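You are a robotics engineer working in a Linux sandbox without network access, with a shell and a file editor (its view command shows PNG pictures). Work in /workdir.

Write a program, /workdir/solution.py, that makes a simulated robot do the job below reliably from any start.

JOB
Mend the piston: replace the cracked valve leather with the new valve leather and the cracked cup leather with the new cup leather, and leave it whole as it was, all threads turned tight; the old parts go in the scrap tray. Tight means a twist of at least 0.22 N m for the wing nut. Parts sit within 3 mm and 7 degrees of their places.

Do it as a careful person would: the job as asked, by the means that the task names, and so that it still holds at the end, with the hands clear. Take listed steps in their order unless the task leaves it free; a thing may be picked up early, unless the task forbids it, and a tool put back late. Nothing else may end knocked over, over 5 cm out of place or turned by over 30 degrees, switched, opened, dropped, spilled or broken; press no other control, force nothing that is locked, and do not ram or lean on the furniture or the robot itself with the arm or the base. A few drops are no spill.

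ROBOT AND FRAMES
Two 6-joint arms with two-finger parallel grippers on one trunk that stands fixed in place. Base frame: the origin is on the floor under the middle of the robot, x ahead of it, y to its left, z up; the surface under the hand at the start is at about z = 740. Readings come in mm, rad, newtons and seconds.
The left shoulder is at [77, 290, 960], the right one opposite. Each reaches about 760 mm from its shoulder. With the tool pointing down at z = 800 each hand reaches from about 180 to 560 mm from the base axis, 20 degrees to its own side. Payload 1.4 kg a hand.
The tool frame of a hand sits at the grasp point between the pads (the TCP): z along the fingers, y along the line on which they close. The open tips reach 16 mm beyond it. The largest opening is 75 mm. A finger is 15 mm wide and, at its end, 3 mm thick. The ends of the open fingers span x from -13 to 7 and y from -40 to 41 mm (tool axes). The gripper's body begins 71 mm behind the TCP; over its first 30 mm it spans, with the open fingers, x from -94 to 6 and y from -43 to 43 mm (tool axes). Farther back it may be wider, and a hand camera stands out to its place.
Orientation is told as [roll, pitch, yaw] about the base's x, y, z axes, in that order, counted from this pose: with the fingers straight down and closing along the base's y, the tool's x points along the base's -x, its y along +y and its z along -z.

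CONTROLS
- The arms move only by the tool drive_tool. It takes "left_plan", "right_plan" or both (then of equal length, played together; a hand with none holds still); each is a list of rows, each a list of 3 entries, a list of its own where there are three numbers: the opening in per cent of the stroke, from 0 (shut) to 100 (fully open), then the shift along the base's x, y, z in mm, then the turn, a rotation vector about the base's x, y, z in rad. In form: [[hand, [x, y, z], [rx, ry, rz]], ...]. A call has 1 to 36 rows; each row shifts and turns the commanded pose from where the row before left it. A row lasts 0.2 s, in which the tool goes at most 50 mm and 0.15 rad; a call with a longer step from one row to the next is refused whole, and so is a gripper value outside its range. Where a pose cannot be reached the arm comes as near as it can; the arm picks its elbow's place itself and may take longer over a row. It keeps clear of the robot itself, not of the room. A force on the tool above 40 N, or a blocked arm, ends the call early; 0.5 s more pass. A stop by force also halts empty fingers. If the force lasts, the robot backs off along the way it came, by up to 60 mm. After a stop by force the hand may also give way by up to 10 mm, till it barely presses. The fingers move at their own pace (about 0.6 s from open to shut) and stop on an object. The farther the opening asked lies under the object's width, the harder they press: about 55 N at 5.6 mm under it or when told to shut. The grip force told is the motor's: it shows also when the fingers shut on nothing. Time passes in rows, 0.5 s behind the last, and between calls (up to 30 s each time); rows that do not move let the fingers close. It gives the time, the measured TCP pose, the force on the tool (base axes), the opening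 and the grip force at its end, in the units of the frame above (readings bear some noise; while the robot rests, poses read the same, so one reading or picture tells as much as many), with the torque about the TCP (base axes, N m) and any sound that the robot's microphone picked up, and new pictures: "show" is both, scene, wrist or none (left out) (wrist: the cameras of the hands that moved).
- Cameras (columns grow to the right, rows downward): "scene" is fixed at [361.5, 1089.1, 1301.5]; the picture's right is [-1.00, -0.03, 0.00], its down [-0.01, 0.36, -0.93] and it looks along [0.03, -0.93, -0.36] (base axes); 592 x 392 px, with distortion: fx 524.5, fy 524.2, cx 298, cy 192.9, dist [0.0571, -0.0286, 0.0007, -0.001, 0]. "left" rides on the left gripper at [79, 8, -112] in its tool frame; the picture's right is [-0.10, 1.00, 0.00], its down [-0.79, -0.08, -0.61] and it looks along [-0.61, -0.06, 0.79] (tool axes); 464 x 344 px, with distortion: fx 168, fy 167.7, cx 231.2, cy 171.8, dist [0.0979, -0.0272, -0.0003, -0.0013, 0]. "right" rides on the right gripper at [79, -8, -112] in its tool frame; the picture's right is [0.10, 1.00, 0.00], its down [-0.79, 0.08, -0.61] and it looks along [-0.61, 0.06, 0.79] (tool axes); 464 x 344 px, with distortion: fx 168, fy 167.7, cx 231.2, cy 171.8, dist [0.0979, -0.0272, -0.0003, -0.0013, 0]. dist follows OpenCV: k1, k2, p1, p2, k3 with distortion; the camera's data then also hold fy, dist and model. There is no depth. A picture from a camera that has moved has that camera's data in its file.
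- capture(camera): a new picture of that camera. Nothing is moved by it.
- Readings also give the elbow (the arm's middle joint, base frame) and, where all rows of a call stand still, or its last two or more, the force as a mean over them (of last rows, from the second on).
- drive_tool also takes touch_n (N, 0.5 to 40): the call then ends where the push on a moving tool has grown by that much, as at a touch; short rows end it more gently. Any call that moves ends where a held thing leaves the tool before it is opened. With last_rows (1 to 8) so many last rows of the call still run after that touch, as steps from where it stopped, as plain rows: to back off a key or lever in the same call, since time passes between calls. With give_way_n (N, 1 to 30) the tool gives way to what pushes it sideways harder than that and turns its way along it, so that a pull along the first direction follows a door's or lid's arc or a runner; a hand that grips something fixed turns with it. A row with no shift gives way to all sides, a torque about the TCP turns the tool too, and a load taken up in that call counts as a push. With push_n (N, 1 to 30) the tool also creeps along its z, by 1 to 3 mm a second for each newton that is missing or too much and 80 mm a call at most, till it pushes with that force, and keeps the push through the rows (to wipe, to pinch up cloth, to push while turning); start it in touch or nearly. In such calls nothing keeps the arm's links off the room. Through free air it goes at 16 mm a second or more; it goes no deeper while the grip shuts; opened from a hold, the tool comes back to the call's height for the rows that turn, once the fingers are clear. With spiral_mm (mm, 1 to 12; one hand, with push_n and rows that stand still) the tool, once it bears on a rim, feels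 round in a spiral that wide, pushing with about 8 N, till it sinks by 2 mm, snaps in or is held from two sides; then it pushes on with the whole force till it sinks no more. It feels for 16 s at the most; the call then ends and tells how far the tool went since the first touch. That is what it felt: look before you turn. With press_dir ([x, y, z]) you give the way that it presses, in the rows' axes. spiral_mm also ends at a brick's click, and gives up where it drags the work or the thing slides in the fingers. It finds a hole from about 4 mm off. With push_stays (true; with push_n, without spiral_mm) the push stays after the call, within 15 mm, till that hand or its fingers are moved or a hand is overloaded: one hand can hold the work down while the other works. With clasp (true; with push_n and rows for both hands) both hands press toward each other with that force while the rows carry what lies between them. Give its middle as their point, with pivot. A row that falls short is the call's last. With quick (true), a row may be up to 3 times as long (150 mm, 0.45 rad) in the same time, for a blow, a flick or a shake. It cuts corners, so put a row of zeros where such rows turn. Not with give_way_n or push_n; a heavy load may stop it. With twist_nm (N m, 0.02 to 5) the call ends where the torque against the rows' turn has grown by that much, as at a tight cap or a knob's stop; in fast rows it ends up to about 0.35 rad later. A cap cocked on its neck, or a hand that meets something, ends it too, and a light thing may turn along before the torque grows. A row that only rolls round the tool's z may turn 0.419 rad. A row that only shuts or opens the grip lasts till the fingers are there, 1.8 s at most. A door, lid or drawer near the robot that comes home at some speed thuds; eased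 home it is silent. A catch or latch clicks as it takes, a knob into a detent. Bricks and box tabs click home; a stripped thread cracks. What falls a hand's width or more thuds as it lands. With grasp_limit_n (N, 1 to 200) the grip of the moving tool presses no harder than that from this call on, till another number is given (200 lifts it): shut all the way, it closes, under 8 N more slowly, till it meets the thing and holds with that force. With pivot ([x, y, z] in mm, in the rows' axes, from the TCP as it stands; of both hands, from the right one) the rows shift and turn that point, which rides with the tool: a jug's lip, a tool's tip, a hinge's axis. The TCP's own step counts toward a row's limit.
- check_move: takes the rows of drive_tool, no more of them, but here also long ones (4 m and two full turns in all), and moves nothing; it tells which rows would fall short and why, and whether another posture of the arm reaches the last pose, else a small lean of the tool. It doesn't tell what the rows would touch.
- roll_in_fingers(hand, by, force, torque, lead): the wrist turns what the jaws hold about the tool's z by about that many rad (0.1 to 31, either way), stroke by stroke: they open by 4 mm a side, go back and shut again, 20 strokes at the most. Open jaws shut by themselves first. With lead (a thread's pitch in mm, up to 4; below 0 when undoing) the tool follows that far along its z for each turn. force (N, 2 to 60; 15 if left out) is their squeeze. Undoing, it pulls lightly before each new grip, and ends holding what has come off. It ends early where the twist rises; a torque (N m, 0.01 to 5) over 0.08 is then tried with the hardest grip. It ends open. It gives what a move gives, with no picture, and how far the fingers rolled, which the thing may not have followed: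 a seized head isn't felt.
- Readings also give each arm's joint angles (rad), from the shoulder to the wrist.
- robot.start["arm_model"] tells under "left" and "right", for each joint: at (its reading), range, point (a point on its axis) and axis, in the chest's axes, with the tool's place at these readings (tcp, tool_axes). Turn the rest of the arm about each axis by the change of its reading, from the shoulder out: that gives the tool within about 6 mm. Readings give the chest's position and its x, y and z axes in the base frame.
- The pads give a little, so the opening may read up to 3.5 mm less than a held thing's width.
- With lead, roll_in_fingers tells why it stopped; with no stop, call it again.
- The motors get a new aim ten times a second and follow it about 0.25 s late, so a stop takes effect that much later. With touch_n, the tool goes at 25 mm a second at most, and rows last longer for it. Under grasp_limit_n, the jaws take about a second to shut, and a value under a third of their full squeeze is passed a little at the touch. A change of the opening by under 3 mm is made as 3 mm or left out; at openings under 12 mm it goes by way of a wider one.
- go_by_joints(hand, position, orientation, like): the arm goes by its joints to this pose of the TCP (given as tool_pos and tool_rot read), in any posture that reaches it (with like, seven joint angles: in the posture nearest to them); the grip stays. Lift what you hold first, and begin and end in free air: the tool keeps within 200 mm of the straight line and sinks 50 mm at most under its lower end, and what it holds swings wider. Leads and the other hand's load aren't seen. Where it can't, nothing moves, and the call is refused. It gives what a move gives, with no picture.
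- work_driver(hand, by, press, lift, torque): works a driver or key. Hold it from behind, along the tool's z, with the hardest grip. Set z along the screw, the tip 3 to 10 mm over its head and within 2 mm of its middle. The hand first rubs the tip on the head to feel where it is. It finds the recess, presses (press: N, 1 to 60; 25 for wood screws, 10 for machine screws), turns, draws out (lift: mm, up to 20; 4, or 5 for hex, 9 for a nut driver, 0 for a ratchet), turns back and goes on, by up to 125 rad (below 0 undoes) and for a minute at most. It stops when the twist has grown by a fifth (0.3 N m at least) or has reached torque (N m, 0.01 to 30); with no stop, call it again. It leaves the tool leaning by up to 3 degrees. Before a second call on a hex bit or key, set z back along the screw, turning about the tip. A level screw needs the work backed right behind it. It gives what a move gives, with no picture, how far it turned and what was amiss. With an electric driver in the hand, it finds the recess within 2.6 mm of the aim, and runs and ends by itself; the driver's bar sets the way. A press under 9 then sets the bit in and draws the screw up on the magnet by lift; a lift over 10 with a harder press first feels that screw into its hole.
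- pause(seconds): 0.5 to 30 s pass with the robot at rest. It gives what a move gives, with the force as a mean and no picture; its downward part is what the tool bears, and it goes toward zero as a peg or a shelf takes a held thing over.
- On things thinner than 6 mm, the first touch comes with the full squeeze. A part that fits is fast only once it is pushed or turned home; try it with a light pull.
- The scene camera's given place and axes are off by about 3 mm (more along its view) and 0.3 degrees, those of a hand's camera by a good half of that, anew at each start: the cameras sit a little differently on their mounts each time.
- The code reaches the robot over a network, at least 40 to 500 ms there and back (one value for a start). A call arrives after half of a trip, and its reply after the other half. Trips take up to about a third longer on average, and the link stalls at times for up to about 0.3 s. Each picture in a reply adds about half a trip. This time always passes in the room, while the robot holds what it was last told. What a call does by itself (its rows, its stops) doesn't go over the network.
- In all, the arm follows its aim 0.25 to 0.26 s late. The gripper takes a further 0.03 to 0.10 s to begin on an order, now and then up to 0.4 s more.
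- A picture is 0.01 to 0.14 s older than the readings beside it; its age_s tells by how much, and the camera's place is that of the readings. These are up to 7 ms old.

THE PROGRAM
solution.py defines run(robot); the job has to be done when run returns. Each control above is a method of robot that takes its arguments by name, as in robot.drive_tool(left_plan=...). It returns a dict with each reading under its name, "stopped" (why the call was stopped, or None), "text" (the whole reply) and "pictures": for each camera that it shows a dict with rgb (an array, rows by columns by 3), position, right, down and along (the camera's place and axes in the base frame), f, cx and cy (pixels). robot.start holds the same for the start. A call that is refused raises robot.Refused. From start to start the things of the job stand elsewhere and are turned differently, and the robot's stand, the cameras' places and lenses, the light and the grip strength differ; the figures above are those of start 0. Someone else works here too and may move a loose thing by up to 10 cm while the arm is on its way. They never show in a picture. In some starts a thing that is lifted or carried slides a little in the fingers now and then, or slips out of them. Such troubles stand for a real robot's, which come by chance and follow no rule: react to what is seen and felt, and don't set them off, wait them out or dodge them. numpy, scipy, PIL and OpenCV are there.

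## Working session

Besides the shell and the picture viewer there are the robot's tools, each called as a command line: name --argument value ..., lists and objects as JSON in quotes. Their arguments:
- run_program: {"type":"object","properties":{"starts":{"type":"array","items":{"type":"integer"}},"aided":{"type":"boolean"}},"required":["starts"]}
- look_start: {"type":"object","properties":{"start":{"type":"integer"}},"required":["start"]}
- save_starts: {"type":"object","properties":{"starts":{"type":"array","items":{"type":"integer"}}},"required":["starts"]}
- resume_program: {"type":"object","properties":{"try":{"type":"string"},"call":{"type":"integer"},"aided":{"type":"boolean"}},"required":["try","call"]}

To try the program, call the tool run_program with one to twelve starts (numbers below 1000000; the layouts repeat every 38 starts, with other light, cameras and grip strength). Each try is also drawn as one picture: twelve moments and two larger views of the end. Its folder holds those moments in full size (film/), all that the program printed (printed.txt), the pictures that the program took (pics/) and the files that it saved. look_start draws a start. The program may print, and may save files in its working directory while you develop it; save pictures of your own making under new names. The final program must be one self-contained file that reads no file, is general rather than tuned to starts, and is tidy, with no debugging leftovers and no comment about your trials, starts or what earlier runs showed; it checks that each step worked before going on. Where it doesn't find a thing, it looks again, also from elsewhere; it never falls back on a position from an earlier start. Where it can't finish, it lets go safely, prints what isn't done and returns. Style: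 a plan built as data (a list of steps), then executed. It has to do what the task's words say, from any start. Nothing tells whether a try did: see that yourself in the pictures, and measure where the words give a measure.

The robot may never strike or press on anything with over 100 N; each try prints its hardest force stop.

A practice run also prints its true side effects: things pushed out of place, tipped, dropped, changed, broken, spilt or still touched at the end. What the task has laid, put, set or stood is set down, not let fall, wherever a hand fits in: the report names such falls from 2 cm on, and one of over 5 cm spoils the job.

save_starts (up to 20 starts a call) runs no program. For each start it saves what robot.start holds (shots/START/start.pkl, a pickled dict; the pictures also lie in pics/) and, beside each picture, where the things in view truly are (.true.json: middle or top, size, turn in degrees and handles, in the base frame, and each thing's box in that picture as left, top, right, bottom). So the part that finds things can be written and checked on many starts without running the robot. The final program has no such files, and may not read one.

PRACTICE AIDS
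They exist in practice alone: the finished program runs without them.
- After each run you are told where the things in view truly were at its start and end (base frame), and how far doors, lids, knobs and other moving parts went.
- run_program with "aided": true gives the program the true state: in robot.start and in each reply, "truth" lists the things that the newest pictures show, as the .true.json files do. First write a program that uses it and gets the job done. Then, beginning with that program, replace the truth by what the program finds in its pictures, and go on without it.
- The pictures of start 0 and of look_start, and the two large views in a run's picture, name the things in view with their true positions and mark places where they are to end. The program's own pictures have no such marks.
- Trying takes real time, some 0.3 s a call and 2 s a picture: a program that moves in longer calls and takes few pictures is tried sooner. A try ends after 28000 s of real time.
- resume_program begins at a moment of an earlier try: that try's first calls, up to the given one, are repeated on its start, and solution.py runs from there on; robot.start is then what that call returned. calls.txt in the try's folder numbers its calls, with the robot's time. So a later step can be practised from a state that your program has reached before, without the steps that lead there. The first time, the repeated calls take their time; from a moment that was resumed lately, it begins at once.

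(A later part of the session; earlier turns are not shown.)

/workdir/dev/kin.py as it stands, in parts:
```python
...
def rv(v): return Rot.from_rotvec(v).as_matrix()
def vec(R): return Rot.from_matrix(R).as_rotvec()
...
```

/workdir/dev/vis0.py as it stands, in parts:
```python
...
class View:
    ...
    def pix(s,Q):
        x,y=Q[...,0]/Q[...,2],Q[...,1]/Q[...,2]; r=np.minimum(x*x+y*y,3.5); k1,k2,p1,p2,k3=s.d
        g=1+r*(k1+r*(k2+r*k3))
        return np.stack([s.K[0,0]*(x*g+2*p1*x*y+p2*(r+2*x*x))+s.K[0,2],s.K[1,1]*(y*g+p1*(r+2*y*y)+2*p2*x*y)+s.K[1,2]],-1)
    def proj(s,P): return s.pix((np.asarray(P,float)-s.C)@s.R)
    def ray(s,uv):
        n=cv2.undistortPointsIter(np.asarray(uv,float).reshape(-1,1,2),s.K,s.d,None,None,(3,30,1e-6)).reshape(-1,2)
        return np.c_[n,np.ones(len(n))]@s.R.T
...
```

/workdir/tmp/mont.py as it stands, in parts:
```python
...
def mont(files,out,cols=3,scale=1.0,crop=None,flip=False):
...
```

View /workdir/tmp/v.png

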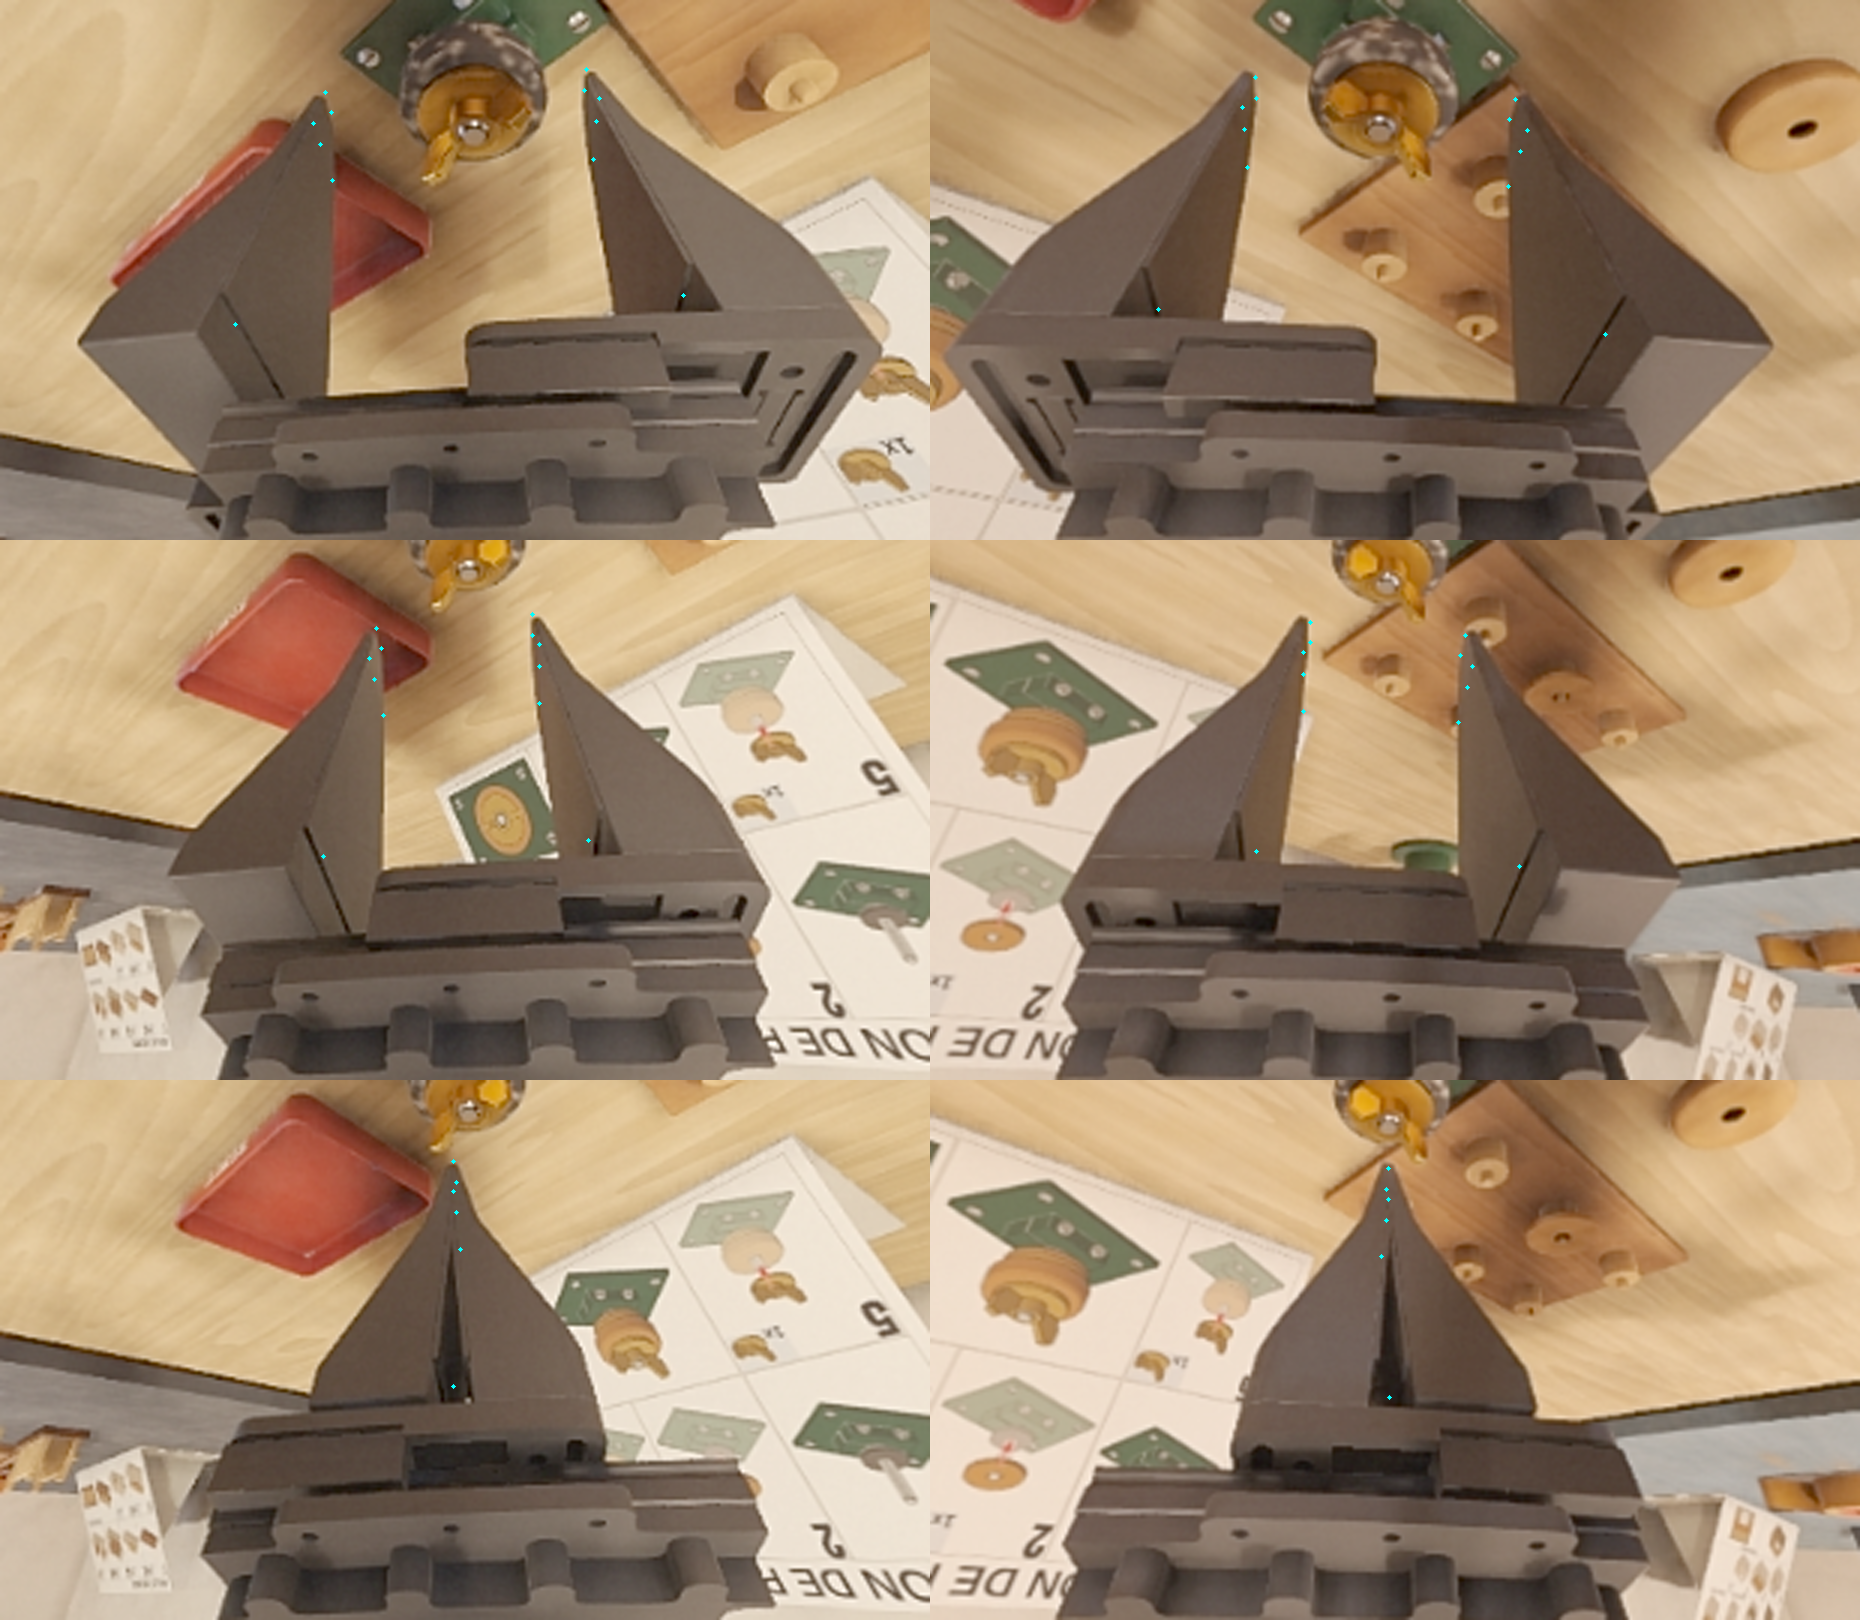

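View /workdir/tmp/v2.png

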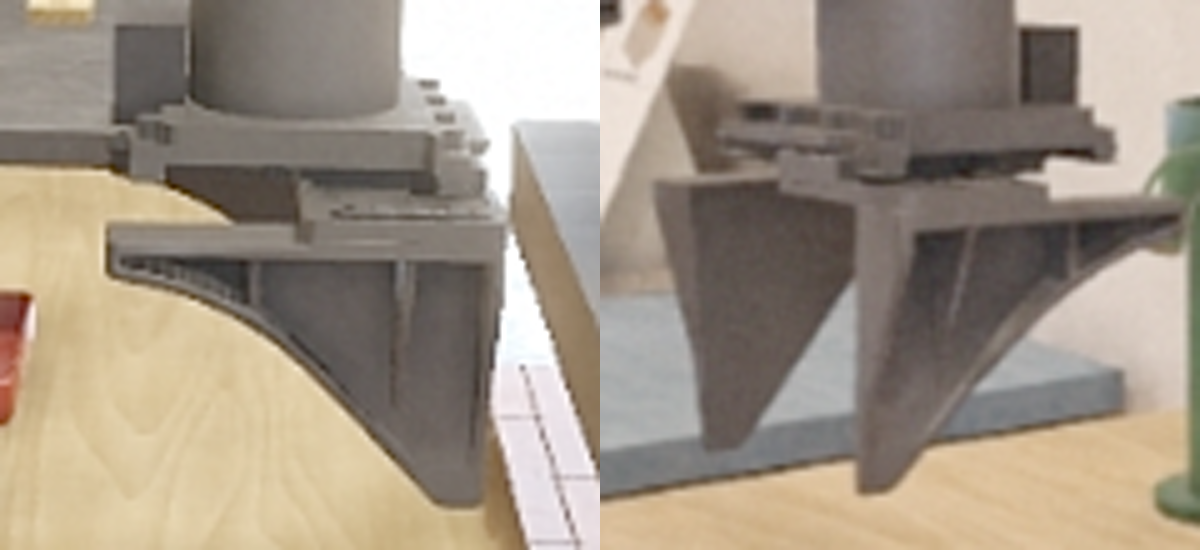

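```bash
cd /workdir; cat > dev/vis1.py <<'E'
from vis0 import *
Z=np.array([0,0,1.])
def unit(v): return v/np.linalg.norm(v,axis=-1,keepdims=True)
# kinds: weights on (logL, logR/G, logG/B), inside minus outside
KIND=dict(green=(-.15,-1,-.2),red=(0,.6,-.4),board=(-.3,1.5,0),screw=(.5,.3,0),peg=(.3,-1.5,.5),old=(0,0,-.6),brass=(0,.3,.5),any=(0,0,0))
def edges(P,T,N,kind,tag):
    return dict(P=P,T=T,N=N,W=np.tile(KIND[kind],(len(P),1)).astype(float),tag=np.array([tag]*len(P),object))
def cat(E): return {k:np.concatenate([e[k] for e in E]) for k in E[0]}
def sel(E,m): return {k:v[m] for k,v in E.items()}
def box(C,c,yaw,hx,hy,z0,z1,kind,tag,n=24,trim=4,taper=0):
    E=[]
    for i in range(4):
        a=yaw+i*np.pi/2; N=np.array([np.cos(a),np.sin(a),0]); T=np.cross(Z,N)
        d,l=(hx,hy) if i%2==0 else (hy,hx)
        m=np.r_[c[:2],z1]+N*d
        near=(C-m)@(N-Z*taper/(z1-z0))>0
        if near: m=m+Z*(z0-z1)-N*taper
        P=m+np.linspace(-l+trim,l-trim,n)[:,None]*T
        E.append(edges(P,np.tile(T,(n,1)),np.tile(N,(n,1)),kind,tag))
    return cat(E)
def cyl(C,c,r,z0,z1,kind,tag,n=24):
    a=np.arange(n)*2*np.pi/n; N=np.c_[np.cos(a),np.sin(a),0*a]; P=np.r_[c[:2],z1]+r*N
    near=((C-P)*N).sum(1)>0; P[near,2]=z0
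    return edges(P,np.cross(Z,N),N,kind,tag)
def hidden(C,P,c,r,z0,z1):
    D=C-P; t0=np.clip((z0-P[:,2])/D[:,2],0,1); t1=np.clip((z1-P[:,2])/D[:,2],0,1)
    q=np.asarray(c[:2])-P[:,:2]; t=np.clip((q*D[:,:2]).sum(1)/(D[:,:2]**2).sum(1),t0,t1)
    return (np.linalg.norm(q-t[:,None]*D[:,:2],axis=1)<r)&(t1>0)
def handmask(v):
    m=np.zeros(v.rgb.shape[:2],np.uint8)
    for sg in(-1,1):
        Q=np.array([(7,0,16),(7,3,16),(-3,0,16),(9,6,-10),(12,25,-48),(12,28,-64),(-60,0,-60),(-30,30,-64)],float)
        Q[:,1]=sg*(Q[:,1]+v.w/2)
        u=v.pix((v.tp+Q@v.tR.T-v.C0)@v.R0)
        cv2.fillConvexPoly(m,cv2.convexHull(np.round(u).astype(np.int32)),1)
    m[222:,100:370]=1
    m=cv2.dilate(m,np.ones((11,11),np.uint8)); m[:4]=m[-4:]=1; m[:,:4]=m[:,-4:]=1
    return m
def samp(im,uv):
    uv=uv.astype(np.float32); return cv2.remap(im,uv[...,0],uv[...,1],cv2.INTER_LINEAR,borderMode=cv2.BORDER_REPLICATE)
def feat(c):
    l=np.log(c+8); return np.stack([l[...,:2].mean(-1),l[...,0]-l[...,1],l[...,1]-l[...,2]],-1)
def place(v,E):
    if not hasattr(v,'mask'): v.mask=handmask(v)
    E=sel(E,((E['P']-v.C)@v.R[:,2]>20)); u=v.proj(E['P'])
    t=unit(v.proj(E['P']+.1*E['T'])-u); n=np.c_[-t[:,1],t[:,0]]
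    n*=np.sign(((v.proj(E['P']+.1*E['N'])-u)*n).sum(1))[:,None]
    i=np.clip(np.round(u).astype(int),0,[463,343]); E['u']=u;E['n']=n
    return sel(E,v.mask[i[:,1],i[:,0]]==0)
def profile(v,E,rng):
    s=np.arange(-rng-3,rng+3.1,.5); n=E['n'];t=np.c_[-n[:,1],n[:,0]]
    g=E['u'][:,None]+s[None,:,None]*n[:,None]
    c=sum(samp(v.im,g+k*t[:,None]) for k in(-1,0,1))/3
    f=feat(c); d=f[:,3:-9]-f[:,9:-3]
    sc=(d*E['W'][:,None]).sum(-1); a=~E['W'].any(1); sc[a]=np.linalg.norm(d[a]*[.5,1.5,1],axis=-1)
    return s[6:-6],sc,c
def match(v,E,rng):
    s,sc,c=profile(v,E,rng)
    k=(sc*np.exp(-.5*(s/rng)**2)).argmax(1); I=np.arange(len(k)); st=sc[I,k]
    w=c[I[:,None],k[:,None]+np.arange(13)]
    dc=w[:,1:4].mean(1)-w[:,9:12].mean(1); p=(w*dc[:,None]).sum(-1); g=p[:,:-3]-p[:,3:]
    j=g[:,1:-1].argmax(1)+1; a,b,cc=g[I,j-1],g[I,j],g[I,j+1]
    off=s[k]+.5*(j+1.5-6+np.clip(.5*(a-cc)/(a-2*b+cc-1e-9),-1,1))
    E['m']=E['u']+off[:,None]*E['n']; E['w']=np.clip((st-.03)/.15,0,1); E['off']=off
    return E
def fitcam(v,model,ranges=(10,6,4,2.5,2),sig=(15,.08)):
    C0,R0=v.C.copy(),v.R.copy()
    for rng in ranges:
        E=match(v,place(v,model(v.C)),rng)
        for it in range(4):
            r=((v.proj(E['P'])-E['m'])*E['n']).sum(1)
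            G=np.stack([((v.proj(E['P']+.01*e)-E['m'])*E['n']).sum(1)-r for e in np.eye(3)],1)/.01
            J=-np.c_[G,np.cross(E['P']-v.C,G)]
            w=E['w']/(1+(r/(rng*(.5 if it==0 else .2)))**2)/.5**2
            Pm=np.diag([sig[0]**-2]*3+[sig[1]**-2]*3); e0=np.r_[v.C-C0,vec(v.R@R0.T)]
            H=J.T@(J*w[:,None])+Pm
            d=-np.linalg.solve(H,J.T@(w*r)+Pm@e0)
            v.C=v.C+d[:3]; v.R=rv(d[3:])@v.R
    E['r']=r; v.cov=np.linalg.inv(H)
    return E
def shift(v,E,span=24):
    E=place(v,E); s,sc,_=profile(v,E,span*1.5); sc=np.clip(sc,0,.3)
    a=np.arange(-span,span+1.); D=np.stack(np.meshgrid(a,a),-1).reshape(-1,2)
    k=np.round((D@E['n'].T-s[0])*2).astype(int); best=D[sc[np.arange(len(sc)),k].sum(1).argmax()]
    m=E['u'].mean(0); r0,r1=unit(v.ray([m,m+best])); v.R=rv(np.cross(r1,r0))@v.R
def draw(v,E,sc=3,crop=None):
    im=cv2.resize(v.rgb[...,::-1],None,fx=sc,fy=sc,interpolation=cv2.INTER_CUBIC)
    for u,m,w in zip(v.proj(E['P']),E['m'],E['w']):
        cv2.circle(im,tuple(np.round((m+.5)*sc-.5).astype(int)),1,(255,0,255) if w>.3 else (0,0,0),-1)
        cv2.circle(im,tuple(np.round((u+.5)*sc-.5).astype(int)),1,(255,255,0),-1)
    return im
E
cat > dev/bundle.py <<'E'
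import sys; sys.path[:0]=['dev','tmp']
from vis1 import *; import pickle; from mont import mont
from scipy.optimize import least_squares
np.set_printoptions(precision=2,suppress=True,linewidth=170)
G=dict(px=35,py=50,pz=744,pz0=740,sx=26,sy=40,sz=745,sr=4.3,bx=82,by=125,bz=750,bz0=740,gx=42,gy=85,gr=14,gz=770,tx=60,ty=85,tz=768,tz0=740,fr=20,fz=799)
def model(C,S,G,only=None):
    c=S['c']; E=[box(C,c,0,G['px'],G['py'],G['pz0'],G['pz'],'green','plate')]
    for a in(-1,1):
        for b in(-1,1): E.append(cyl(C,c+[a*G['sx'],b*G['sy']],G['sr'],G['sz'],G['sz'],'screw','screw',10))
    b=S['b']; E.append(box(C,b,b[2],G['bx'],G['by'],G['bz0'],G['bz'],'board','board',30))
    t=S['t']; E.append(box(C,t,t[2],G['tx'],G['ty'],G['tz0'],G['tz'],'red','tray',20,14))
    for i in(-1,1):
        for j in(-1,0,1):
            if (i,j)!=(-1,0): E.append(cyl(C,b[:2]+rv([0,0,b[2]])[:2,:2]@[i*G['gx'],j*G['gy']],G['gr'],G['gz'],G['gz'],'peg','peg',12))
    E.append(cyl(C,c,G['fr'],796,G['fz'],'brass','flange',24))
    return cat(E)
def vis(C,S,G,tags=None):
    E=model(C,S,G); E['i']=np.arange(len(E['P']))
    m=~(hidden(C,E['P'],S['c'],31,770,795.9)|hidden(C,E['P'],S['cup'],31,740,760))
    if tags: m&=np.isin(E['tag'],tags)
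    return sel(E,m)
if __name__=='__main__':
  SS=[];VV=[]
  for s in (3,5,22):
    L=pickle.load(open(f'runs/004_start{s}/log.pkl','rb'))
    T={t['name']:t for t in L[0]['truth'] if 'centre' in t}
    S=dict(c=np.array(T['wing nut']['centre'][:2]),b=np.r_[T['peg board']['centre'][:2],np.radians(T['peg board']['yaw']+90)],t=np.r_[T['scrap tray']['centre'][:2],0],cup=T['new cup leather']['centre'])
    SS.append(S)
    for o in L[1:]:
      for h in o['pictures']:
        v=View(o,h); v.s=len(SS)-1
        if VV and VV[-1].s==v.s and VV[-1].h==h:
            p=VV[-1]; v.R=v.R0@p.R0.T@p.R; v.C=v.C0+v.R0@p.R0.T@(p.C-p.C0)
        shift(v,vis(v.C,S,G,['plate']))
        fitcam(v,lambda C:vis(C,S,G,['plate','tray']),(12,8,5,3))
        v.E=fitcam(v,lambda C:vis(C,S,G),(5,3,2)); VV.append(v)
  keys=[k for k in G if k not in('bx','by','bz')]
  for rep in range(2):
    def un(x):
        g=dict(G,**dict(zip(keys,x))); k=len(keys)
        return g,[dict(S,b=S['b']+x[k+3*i:k+3*i+3]*[1,1,.01]) for i,S in enumerate(SS)]
    for v in VV:
        E=v.E; r=E['r']; Gm=np.stack([((v.proj(E['P']+.01*e)-v.proj(E['P']))*E['n']).sum(1) for e in np.eye(3)],1)/.01
        v.sw=np.sqrt(E['w']/(1+(r/.7)**2)); v.Q=np.linalg.qr(np.c_[Gm,np.cross(E['P']-v.C,Gm)]*v.sw[:,None])[0]
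    def res(x):
        g,ss=un(x); out=[x[len(keys):]*3]
        for v in VV:
            r=((v.proj(model(v.C,ss[v.s],g)['P'][v.E['i']])-v.E['m'])*v.E['n']).sum(1)*v.sw
            out.append(r-v.Q@(v.Q.T@r))
        return np.concatenate(out)
    x=least_squares(res,np.r_[[G[k] for k in keys],np.zeros(9)],max_nfev=4).x
    G,SS=un(x); print({k:round(float(a),2) for k,a in G.items()}, x[len(keys):])
    for v in VV: v.E=fitcam(v,lambda C:vis(C,SS[v.s],G),(3,2))
  for v in VV:
    dR=v.R@v.R0.T; tp=v.C+dR@(v.tp-v.C0)
    print(v.s,v.h[0],np.array(v.o[v.h+'_joint angles'])[[0,1,3,4,5,6]],'dp',tp-v.tp,'dr',np.degrees(vec(dR)),'tool',np.degrees(v.tR.T@vec(dR)),'med %.2f'%np.median(abs(v.E['r'])))
  pickle.dump([(v.s,v.h,v.o[v.h+'_joint angles'],v.tp,v.tR,v.C0,v.R0,v.C,v.R) for v in VV],open('tmp/poses.pkl','wb'))
  mont([draw(VV[i],VV[i].E,2)[:480] for i in(1,19,36,50)],'tmp/v.png',2)
E
time python3 dev/bundle.py
```

```text
{'px': 35.43, 'py': 49.74, 'pz': 744.18, 'pz0': 740.62, 'sx': 25.94, 'sy': 40.08, 'sz': 745.62, 'sr': 4.28, 'bx': 82.0, 'by': 125.0, 'bz': 750.0, 'bz0': 741.24, 'gx': 42.45, 'gy': 84.63, 'gr': 13.27, 'gz': 770.36, 'tx': 58.68, 'ty': 84.46, 'tz': 768.26, 'tz0': 742.24, 'fr': 20.08, 'fz': 800.09} [-0.23  0.04 -0.11  0.18 -0.24  0.12 -0.07 -0.58  0.08]
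{'px': 35.59, 'py': 49.69, 'pz': 744.25, 'pz0': 740.92, 'sx': 25.96, 'sy': 40.1, 'sz': 745.89, 'sr': 4.33, 'bx': 82.0, 'by': 125.0, 'bz': 750.0, 'bz0': 741.57, 'gx': 42.54, 'gy': 84.56, 'gr': 13.05, 'gz': 770.47, 'tx': 58.54, 'ty': 84.23, 'tz': 768.31, 'tz0': 743.41, 'fr': 20.15, 'fz': 800.91} [-0.1   0.04 -0.08  0.07 -0.08  0.04 -0.08 -0.1   0.06]
0 l [0.7  0.62 1.29 0.93 1.57 0.  ] dp [ 1.59  5.59 -2.48] dr [0.23 0.33 0.53] tool [-0.12  0.4  -0.51] med 0.25
0 l [0.7  0.82 1.1  0.92 1.57 0.  ] dp [ 1.44  5.67 -2.63] dr [0.25 0.27 0.42] tool [-0.13  0.37 -0.4 ] med 0.22
0 l [0.7  0.84 1.16 0.83 1.57 0.  ] dp [ 1.32  6.12 -2.79] dr [ 0.04 -0.13  0.32] tool [-0.2  -0.07 -0.27] med 0.30
0 l [0.7  1.03 0.81 0.99 1.57 0.  ] dp [ 2.75  5.57 -3.58] dr [0.15 0.88 0.01] tool [ 0.43  0.77 -0.16] med 0.42
0 l [ 0.7   0.89  1.09  0.95  1.37 -0.73] dp [ 0.91  4.13 -2.73] dr [0.22 0.32 0.47] tool [ 0.14  0.25 -0.54] med 0.14
0 l [ 0.7   0.98  0.89  1.25  1.28 -1.51] dp [ 1.99  3.68 -3.27] dr [0.49 0.97 0.58] tool [ 0.85 -0.17 -0.87] med 0.30
0 l [0.71 0.88 1.1  0.95 1.77 0.74] dp [ 0.92  5.67 -2.25] dr [0.31 0.29 0.43] tool [-0.43  0.28 -0.32] med 0.20
0 l [0.72 0.97 0.91 1.23 1.87 1.5 ] dp [ 0.96  5.23 -2.08] dr [0.38 0.44 0.65] tool [-0.75  0.04 -0.45] med 0.22
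0 l [0.71 0.85 1.16 0.84 1.58 0.01] dp [ 0.29  5.13 -3.4 ] dr [ 0.13 -0.14  0.17] tool [-0.23 -0.02 -0.11] med 0.24
0 l [0.71 0.61 1.66 0.28 1.57 0.  ] dp [ 0.08  5.49 -2.88] dr [0.3  0.4  0.22] tool [-0.1   0.49 -0.2 ] med 0.22
0 l [ 0.71  0.52  1.93 -0.09  1.57  0.  ] dp [ 0.26  5.29 -3.31] dr [0.31 0.73 0.04] tool [ 0.14  0.76 -0.2 ] med 0.23
0 l [ 0.71  0.59  1.96 -0.21  1.57  0.  ] dp [-0.33  5.57 -2.41] dr [0.39 0.78 0.25] tool [-0.03  0.85 -0.32] med 0.31
0 l [0.71 1.01 0.86 1.22 1.57 0.  ] dp [ 2.23  4.19 -2.62] dr [0.65 0.24 0.64] tool [-0.37  0.61 -0.62] med 0.20
0 l [0.71 0.55 1.4  0.9  1.57 0.01] dp [-0.02  5.31 -3.  ] dr [ 0.16 -0.05  0.25] tool [-0.22  0.06 -0.2 ] med 0.23
0 l [0.71 0.54 1.42 0.89 1.57 0.01] dp [ 0.19  5.5  -3.  ] dr [ 0.19 -0.08  0.35] tool [-0.29  0.06 -0.28] med 0.22
0 r [0.64 0.51 1.45 0.88 1.57 0.  ] dp [-1.45  0.52  3.26] dr [ 0.26 -0.8  -0.98] tool [ 0.55 -0.79  0.86] med 0.16
0 r [0.64 0.7  1.31 0.83 1.57 0.  ] dp [-0.94  0.59  0.85] dr [ 0.53 -0.7  -0.79] tool [ 0.23 -0.88  0.76] med 0.20
0 r [0.64 0.73 1.36 0.75 1.57 0.  ] dp [-0.9   0.38  0.84] dr [ 0.64 -0.92 -0.79] tool [ 0.27 -1.12  0.75] med 0.22
0 r [0.64 0.88 1.09 0.87 1.57 0.  ] dp [-0.83  0.8   0.68] dr [ 0.52 -0.68 -0.79] tool [ 0.23 -0.85  0.76] med 0.17
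0 r [0.65 0.77 1.29 0.86 1.77 0.74] dp [-0.29  0.05  0.69] dr [ 0.3  -1.28 -0.98] tool [-0.13 -1.24  1.07] med 0.17
0 r [0.66 0.85 1.13 1.14 1.87 1.51] dp [1.27 0.84 1.36] dr [ 0.36 -0.86 -0.98] tool [-0.56 -0.29  1.19] med 0.21
0 r [ 0.64  0.75  1.31  0.84  1.37 -0.73] dp [-1.67  0.16  0.69] dr [ 0.47 -0.7  -0.69] tool [ 0.79 -0.58  0.48] med 0.19
0 r [ 0.63  0.85  1.14  1.14  1.27 -1.51] dp [-1.32 -0.52  1.12] dr [ 0.12 -0.83 -0.79] tool [0.96 0.35 0.52] med 0.23
0 r [ 0.64  0.74  1.36  0.75  1.57 -0.  ] dp [-0.87 -0.28  0.52] dr [ 0.63 -0.95 -0.87] tool [ 0.32 -1.13  0.81] med 0.22
0 r [0.64 0.52 1.81 0.22 1.57 0.  ] dp [-2.19 -1.22  2.33] dr [ 0.61 -0.5  -0.8 ] tool [ 0.29 -0.76  0.78] med 0.16
0 r [ 0.64  0.44  2.05 -0.14  1.57  0.  ] dp [-3.19 -1.84  3.26] dr [ 0.61 -0.53 -0.79] tool [ 0.45 -0.79  0.68] med 0.14
0 r [ 0.64  0.52  2.09 -0.27  1.57  0.  ] dp [-2.86 -1.96  3.74] dr [ 0.68 -0.51 -0.74] tool [ 0.36 -0.82  0.69] med 0.20
0 r [ 0.64  0.86  1.13  1.1   1.57 -0.  ] dp [-0.25  1.01 -0.06] dr [ 0.44 -1.19 -0.84] tool [ 0.41 -1.21  0.82] med 0.18
0 r [ 0.64  0.45  1.55  0.84  1.57 -0.  ] dp [-1.97  0.76  3.14] dr [ 0.31 -0.86 -0.92] tool [ 0.52 -0.88  0.8 ] med 0.17
0 r [ 0.64  0.44  1.56  0.84  1.57 -0.  ] dp [-2.31  0.85  2.73] dr [ 0.35 -0.95 -0.83] tool [ 0.52 -0.97  0.71] med 0.17
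1 l [0.7  0.61 1.3  0.93 1.57 0.01] dp [-0.59  4.23 -2.16] dr [-0.16 -1.03 -2.06] tool [ 0.1  -0.89  2.13] med 0.18
1 l [0.71 0.81 1.12 0.91 1.57 0.01] dp [-0.4   4.02 -1.67] dr [-0.04 -0.98 -2.05] tool [ 0.03 -0.77  2.14] med 0.18
1 l [0.71 0.83 1.18 0.83 1.57 0.01] dp [-0.35  4.47 -1.19] dr [-0.21 -1.02 -2.17] tool [ 0.18 -0.91  2.22] med 0.18
1 l [0.71 1.02 0.83 0.98 1.57 0.01] dp [ 0.18  3.89 -1.89] dr [-0.04 -0.98 -1.95] tool [ 0.01 -0.77  2.04] med 0.21
1 l [ 0.7   0.89  1.1   0.94  1.37 -0.73] dp [ 0.95  1.71 -2.12] dr [-0.32 -1.32 -2.13] tool [-0.61 -0.46  2.41] med 0.18
1 l [ 0.69  0.98  0.91  1.23  1.27 -1.51] dp [ 2.97 -1.87 -1.65] dr [-0.38 -0.89 -2.26] tool [-0.23  0.2   2.44] med 0.20
1 l [0.71 0.87 1.1  0.94 1.77 0.74] dp [-2.45  3.11 -1.01] dr [ 0.19 -0.29 -1.86] tool [ 0.39 -0.28  1.83] med 0.17
1 l [0.72 0.98 0.89 1.24 1.87 1.51] dp [-3.22  0.52 -1.15] dr [-0.15  0.14 -1.68] tool [0.49 0.21 1.6 ] med 0.22
1 l [0.71 0.86 1.16 0.83 1.57 0.01] dp [-1.51  3.15 -1.86] dr [-0.23 -0.98 -2.44] tool [ 0.26 -0.89  2.47] med 0.16
1 l [0.71 0.61 1.67 0.27 1.57 0.01] dp [-1.94  4.18 -0.88] dr [ 0.53 -1.26 -2.26] tool [ 0.26 -0.61  2.55] med 0.16
1 l [ 0.71  0.52  1.93 -0.1   1.57  0.01] dp [-2.25  4.8  -0.65] dr [ 0.94 -1.47 -2.23] tool [ 0.41 -0.51  2.75] med 0.21
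1 l [ 0.71  0.59  1.97 -0.22  1.57  0.01] dp [-2.29  4.85 -0.13] dr [ 0.91 -1.59 -2.17] tool [ 0.37 -0.62  2.75] med 0.22
1 l [0.71 1.   0.88 1.21 1.57 0.  ] dp [ 0.01  2.09 -3.27] dr [-0.39 -0.84 -2.08] tool [-0.13 -0.89  2.09] med 0.16
1 l [0.71 0.54 1.42 0.88 1.57 0.01] dp [-0.63  3.12 -1.16] dr [ 0.13 -0.81 -1.98] tool [-0.01 -0.54  2.07] med 0.17
1 l [0.71 0.54 1.43 0.88 1.57 0.01] dp [-1.06  3.33 -0.92] dr [ 0.08 -0.89 -2.06] tool [-0.01 -0.62  2.16] med 0.15
1 r [0.64 0.51 1.46 0.88 1.57 0.01] dp [-3.41 -0.93 -0.16] dr [ 3.3   1.99 -4.19] tool [-2.44 -0.36  5.13] med 0.18
1 r [0.64 0.7  1.31 0.83 1.57 0.01] dp [-2.53 -1.29 -2.72] dr [ 3.43  1.88 -4.09] tool [-2.5  -0.54  5.05] med 0.24
1 r [0.64 0.73 1.36 0.75 1.57 0.01] dp [-2.54 -1.21 -2.91] dr [ 3.52  1.87 -3.98] tool [-2.57 -0.59  4.98] med 0.29
1 r [0.64 0.88 1.1  0.86 1.57 0.01] dp [-1.79 -2.15 -2.77] dr [ 3.56  2.13 -4.11] tool [-2.71 -0.41  5.16] med 0.21
1 r [0.65 0.77 1.3  0.85 1.77 0.73] dp [ 0.5  -1.42 -2.6 ] dr [ 3.43  0.93 -4.45] tool [-1.88  1.29  5.22] med 0.23
1 r [0.66 0.84 1.15 1.12 1.87 1.51] dp [ 2.05 -2.51 -3.9 ] dr [ 2.73 -0.19 -5.06] tool [-0.35  1.91  5.42] med 0.21
1 r [ 0.64  0.75  1.32  0.84  1.37 -0.73] dp [-6.3  -2.29 -3.25] dr [ 2.73  2.21 -4.3 ] tool [-1.25 -2.25  4.92] med 0.20
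1 r [ 0.63  0.84  1.16  1.12  1.27 -1.51] dp [-6.19 -5.67 -1.85] dr [ 1.66  2.57 -4.84] tool [ 0.21 -2.75  5.02] med 0.21
1 r [ 0.64  0.74  1.36  0.74  1.57 -0.  ] dp [-2.15 -1.72 -2.95] dr [ 3.42  1.81 -4.09] tool [-2.49 -0.61  5.02] med 0.32
1 r [0.64 0.52 1.81 0.22 1.57 0.  ] dp [-3.39 -1.49 -0.81] dr [ 3.92  2.43 -2.7 ] tool [-2.3  -0.38  4.8 ] med 0.18
1 r [ 0.64  0.44  2.05 -0.14  1.57  0.  ] dp [-3.66 -1.87 -0.2 ] dr [ 3.99  2.58 -1.66] tool [-2.14 -0.31  4.55] med 0.17
1 r [ 0.64  0.52  2.09 -0.27  1.57  0.  ] dp [-3.5  -1.86 -0.31] dr [ 4.09  2.39 -1.51] tool [-2.19 -0.53  4.43] med 0.24
1 r [ 0.64  0.86  1.13  1.1   1.57 -0.  ] dp [-2.69 -0.44 -3.05] dr [ 2.54  1.34 -5.19] tool [-2.55 -0.47  5.33] med 0.20
1 r [ 0.64  0.45  1.57  0.83  1.57 -0.  ] dp [-3.65 -0.62  0.08] dr [ 3.39  2.12 -4.01] tool [-2.63 -0.34  5.01] med 0.20
1 r [ 0.64  0.44  1.57  0.83  1.57 -0.  ] dp [-3.92 -0.98  0.02] dr [ 3.43  2.01 -3.98] tool [-2.61 -0.45  4.96] med 0.15
2 l [0.7  0.61 1.3  0.93 1.57 0.  ] dp [-3.75 -1.98  0.19] dr [-2.99 -1.57  1.73] tool [ 0.7  -3.14 -2.01] med 0.29
2 l [0.7  0.82 1.11 0.92 1.57 0.  ] dp [-3.49 -2.07  0.94] dr [-2.9  -1.38  1.62] tool [ 0.8  -2.93 -1.92] med 0.29
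2 l [0.7  0.84 1.16 0.84 1.57 0.  ] dp [-3.08 -2.93  1.45] dr [-2.66 -1.18  1.74] tool [ 0.69 -2.62 -2.03] med 0.31
2 l [0.7  1.03 0.82 0.99 1.57 0.  ] dp [-3.17 -2.39  1.07] dr [-2.76 -1.4   1.89] tool [ 0.58 -2.85 -2.16] med 0.25
2 l [ 0.7   0.89  1.1   0.93  1.37 -0.73] dp [-3.49 -2.7   1.02] dr [-2.28 -0.85  1.95] tool [-1.12 -2.36 -1.7 ] med 0.20
2 l [ 0.69  0.98  0.89  1.25  1.28 -1.5 ] dp [-3.39 -3.08  1.73] dr [-1.31 -1.2   2.02] tool [-2.25 -0.34 -1.43] med 0.31
2 l [0.71 0.88 1.1  0.94 1.77 0.73] dp [-2.15 -2.6   0.93] dr [-2.93 -1.4   2.02] tool [ 2.26 -1.29 -2.81] med 0.21
2 l [0.72 0.99 0.88 1.25 1.87 1.51] dp [-1.31 -3.28  0.83] dr [-2.85 -1.49  2.28] tool [ 2.26  0.99 -3.07] med 0.22
2 l [0.71 0.85 1.17 0.83 1.58 0.  ] dp [-3.78 -3.45  0.96] dr [-2.68 -1.32  1.66] tool [ 0.66 -2.73 -1.95] med 0.29
2 l [0.7  0.6  1.67 0.27 1.57 0.01] dp [-5.72 -2.7   4.34] dr [-2.81 -0.81  1.11] tool [ 0.73 -2.43 -1.83] med 0.28
2 l [ 0.71  0.52  1.93 -0.1   1.57  0.01] dp [-5.85 -0.79  6.98] dr [-2.84 -0.77  0.92] tool [ 0.53 -2.43 -1.83] med 0.26
2 l [ 0.71  0.59  1.97 -0.21  1.57  0.01] dp [-5.17 -1.17  6.33] dr [-3.04 -1.02  0.55] tool [ 0.76 -2.74 -1.58] med 0.37
2 l [0.71 1.   0.87 1.21 1.57 0.  ] dp [-3.1  -3.75 -2.79] dr [-2.49 -1.96  2.26] tool [ 0.5  -3.09 -2.3 ] med 0.28
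2 l [0.7  0.54 1.42 0.88 1.57 0.  ] dp [-4.26 -3.3   0.03] dr [-2.95 -1.63  1.7 ] tool [ 0.64 -3.14 -1.99] med 0.21
2 l [0.7  0.54 1.42 0.88 1.57 0.  ] dp [-4.04 -3.5   0.08] dr [-2.9  -1.55  1.67] tool [ 0.66 -3.05 -1.96] med 0.21
2 r [0.64 0.5  1.47 0.87 1.57 0.01] dp [3.38 3.78 2.06] dr [-1.57 -1.7  -0.27] tool [ 2.25 -0.44 -0.43] med 0.18
2 r [0.65 0.69 1.32 0.84 1.57 0.01] dp [ 3.61  3.29 -0.65] dr [-1.3  -1.93 -0.05] tool [ 2.11 -0.77 -0.59] med 0.17
2 r [0.65 0.72 1.36 0.75 1.57 0.01] dp [ 3.18  3.54 -0.19] dr [-1.36 -1.91 -0.  ] tool [ 2.13 -0.73 -0.66] med 0.18
2 r [0.64 0.87 1.1  0.86 1.57 0.01] dp [ 3.14  4.88 -0.32] dr [-1.4  -1.59  0.08] tool [ 1.95 -0.44 -0.7 ] med 0.20
2 r [0.65 0.77 1.3  0.85 1.77 0.73] dp [ 4.34  0.99 -0.12] dr [-1.57 -2.23  0.03] tool [ 1.27 -2.38 -0.42] med 0.23
2 r [0.66 0.84 1.15 1.13 1.87 1.51] dp [ 3.23 -0.46  0.1 ] dr [-1.54 -2.49  0.41] tool [-0.96 -2.8  -0.14] med 0.29
2 r [ 0.63  0.75  1.31  0.85  1.36 -0.73] dp [ 0.33  5.48 -0.81] dr [-1.63 -2.06  0.39] tool [ 2.1   1.23 -1.07] med 0.21
2 r [ 0.63  0.84  1.15  1.13  1.27 -1.51] dp [-0.8   4.7  -1.02] dr [-1.61 -1.71  0.53] tool [ 0.38  2.28 -0.69] med 0.27
2 r [ 0.64  0.73  1.36  0.75  1.56 -0.01] dp [ 3.53  2.89 -0.93] dr [-1.3  -2.1  -0.02] tool [ 2.21 -0.89 -0.67] med 0.19
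2 r [0.64 0.51 1.82 0.21 1.57 0.  ] dp [2.01 2.12 1.87] dr [-1.31 -1.67 -0.5 ] tool [ 1.98 -0.56 -0.73] med 0.16
2 r [ 0.64  0.43  2.06 -0.15  1.57  0.  ] dp [1.56 1.08 3.75] dr [-1.2  -1.26 -0.91] tool [ 1.85 -0.29 -0.59] med 0.18
2 r [ 0.64  0.51  2.1  -0.27  1.57  0.  ] dp [1.84 0.4  4.04] dr [-1.21 -1.35 -1.03] tool [ 1.97 -0.36 -0.56] med 0.21
2 r [ 0.64  0.86  1.14  1.09  1.57 -0.  ] dp [ 4.34  4.55 -1.8 ] dr [-1.54 -2.17  0.33] tool [ 2.51 -0.81 -0.48] med 0.22
2 r [ 0.64  0.43  1.57  0.83  1.57 -0.  ] dp [4.35 3.37 1.79] dr [-1.54 -1.59 -0.16] tool [ 2.14 -0.35 -0.49] med 0.16
2 r [0.64 0.43 1.57 0.83 1.57 0.  ] dp [4.42 3.43 0.14] dr [-1.47 -1.87 -0.08] tool [ 2.22 -0.62 -0.6 ] med 0.16
real	0m51.299s
user	0m52.512s
sys	0m0.525s
```

View /workdir/tmp/v.png

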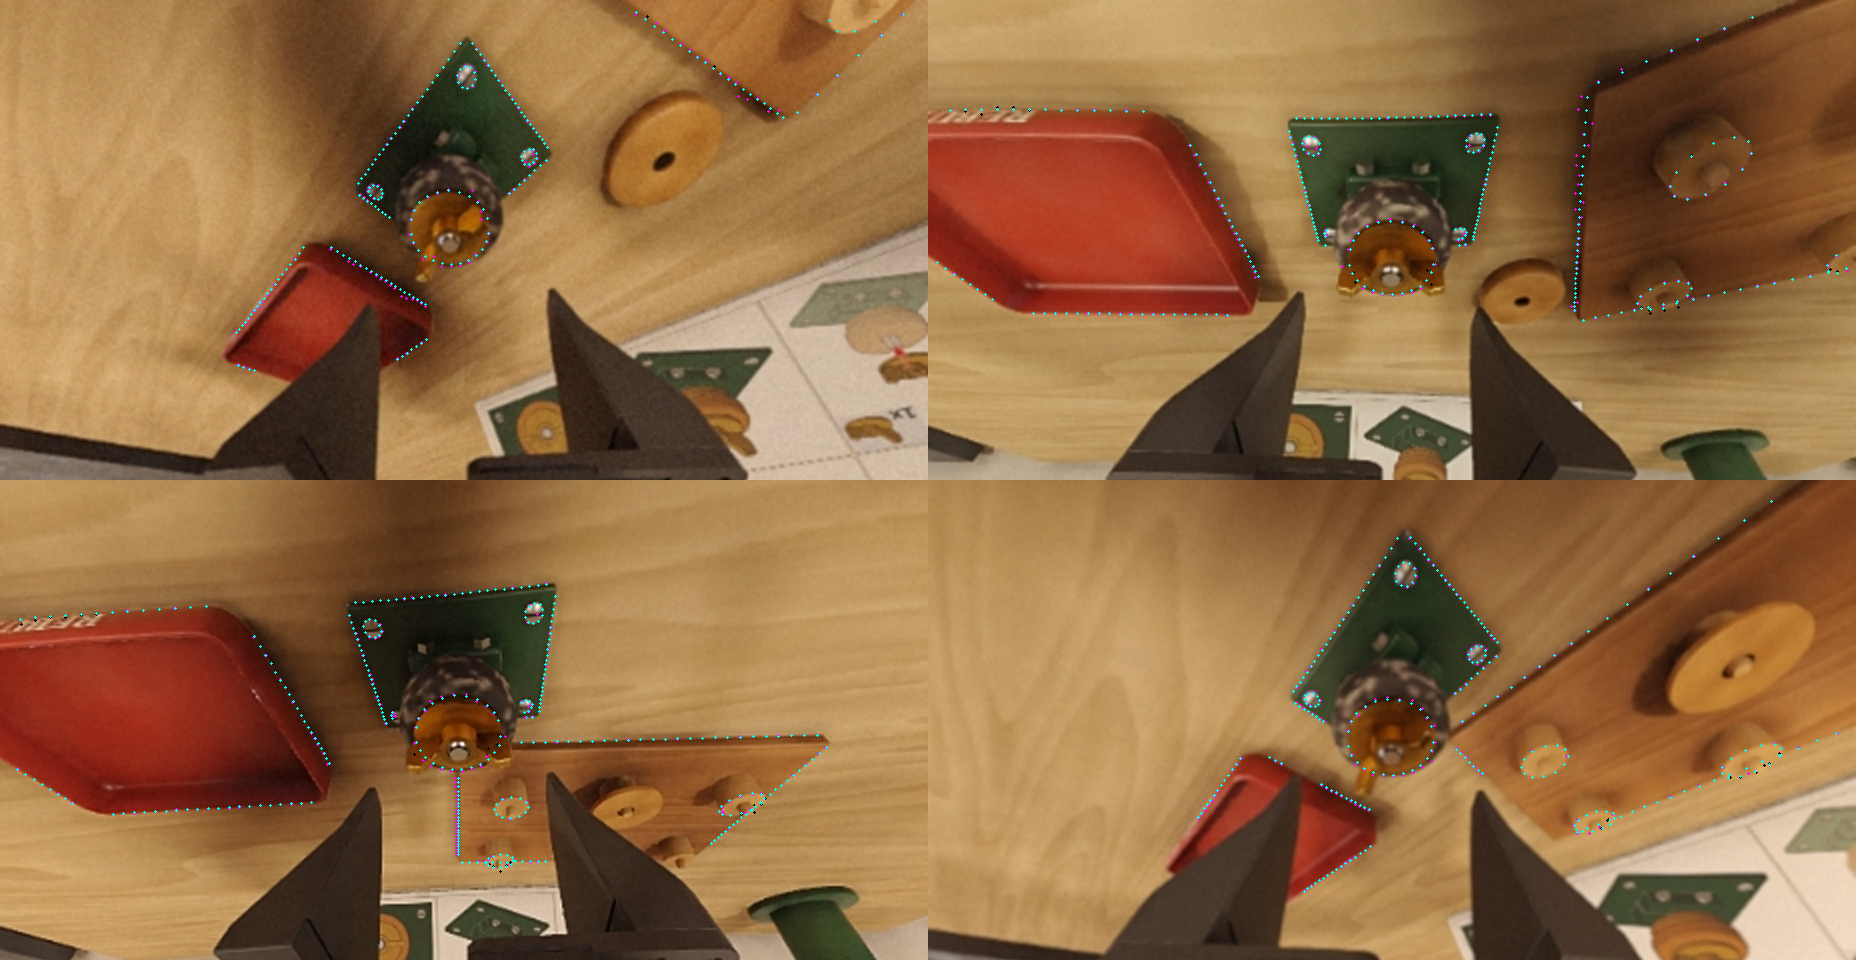

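```bash
cd /workdir; cat > tmp/a.py <<'E'
import sys; sys.path[:0]=['dev','tmp']
from vis1 import *; import pickle; from mont import mont
np.set_printoptions(precision=2,suppress=True,linewidth=190)
zs=np.array([14,10,6,2,-2,-6,-10,-14,-18,-22,-26,-30,-34,-38.])
zi=np.array([10,4,-2,-8,-14,-20,-26,-32.])
def fm(w,to,ti,tip):
    E=[]
    for sg in(-1,1):
        P=np.c_[7+.065*(16-zs),sg*(w/2+to),zs]; E.append(edges(P,unit(np.gradient(P,axis=0)),np.tile([0,sg,0],(len(P),1)),'f','o'))
        P=np.c_[-3-.75*(16-zi),sg*(w/2+ti),zi]; E.append(edges(P,unit(np.gradient(P,axis=0)),np.tile([0,-sg,0],(len(P),1)),'f','i'))
        E.append(edges(np.array([[7+tip,sg*(w/2+1.3),16]]),np.array([[0,1.,0]]),np.array([[1.,0,0]]),'f','t'))
    return cat(E)
KIND['f']=(-.5,0,-.3)
for h in('left','right'):
    to=np.interp(-zs,[-16,10,48],[3,6,22]);ti=0*zi;tip=0
    V=[View(pickle.load(open(f'shots/{s}/start.pkl','rb')),h) for s in range(38)]
    for rep in range(5):
        O=[];D=[]
        for v in V:
            v.mask=np.zeros((344,464)); v.R=v.tR.T@v.R0; c0=np.array([79,8 if h=='left' else -8,-112.]); v.C=c0.copy()
            if rep>1: v.E=fitcam(v,lambda C:fm(v.w,to,ti,tip),(5,3,2),(2,.003))
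            D.append(v.C-c0)
        for v in V:
            v.C=v.C-np.mean(D,0)
            E=match(v,place(v,fm(v.w,to,ti,tip)),6 if rep<2 else 2)
            g=((v.proj(E['P']+.1*E['N'])-E['u'])*E['n']).sum(1)*10; O.append(E['off']/g)
        o=(np.mean if rep<2 else np.median)(O,0).reshape(2,-1); m=o.mean(0); to=to+m[:14]; ti=ti-m[14:22]; tip+=m[22]
    print(h,'outer',to,'inner',ti,'tip',tip,'\nasym',o[0]-o[1],'\nsd',np.std(O,0)[:23]); print('mount mean',np.mean(D,0),'sd',np.std(D,0),'max',np.abs(D).max(0)); print(np.array(D)[[3,5,22]])
E
python3 tmp/a.py
```

```text
left outer [ 1.9   2.69  3.16  3.75  4.26  4.77  5.13  5.65  6.7   8.02  9.38 10.72 12.12 13.43] inner [-0.41 -0.58 -0.68 -0.48 -0.31 -0.12  0.03  0.18] tip -1.203696192861375 
asym [-0.32 -0.47 -0.52 -0.45 -0.38 -0.41 -0.63 -0.74 -0.66 -0.78 -0.8  -0.93 -0.95 -1.04  0.64  0.67  0.66  0.69  0.7   0.69  0.81  0.88  0.27] 
sd [0.91 0.98 0.76 1.22 1.81 1.45 1.19 1.14 1.2  0.85 0.42 0.62 0.18 0.16 0.63 0.59 0.68 0.36 0.14 0.12 0.21 0.17 0.89]
mount mean [ 0.08 -0.36 -0.02] sd [1.56 0.89 1.61] max [3.94 2.81 3.82]
[[-1.29  0.24  0.8 ]
 [ 1.27  0.32 -0.72]
 [-0.55 -0.17 -0.22]]
right outer [ 1.66  2.45  2.93  3.41  3.88  4.33  4.84  5.41  6.42  7.77  9.11 10.48 11.83 13.19] inner [-0.47 -0.64 -0.74 -0.57 -0.35 -0.21 -0.05  0.09] tip -1.3787481427364512 
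asym [ 1.53  1.86  1.89  1.95  2.05  2.07  2.14  2.21  2.05  2.16  2.19  2.27  2.26  2.3  -2.04 -2.08 -2.13 -2.1  -2.18 -2.2  -2.19 -2.29 -0.19] 
sd [0.82 0.18 0.13 0.17 0.13 0.17 0.12 0.15 0.32 0.3  0.52 0.55 0.4  0.23 0.11 0.09 0.13 0.5  0.08 0.08 0.41 0.12 0.5 ]
mount mean [ 0.06  1.07 -0.02] sd [1.42 1.02 1.72] max [2.84 4.43 5.1 ]
[[ 0.7   0.6   0.09]
 [-0.07  1.41  3.61]
 [-1.86  0.38  1.33]]
```

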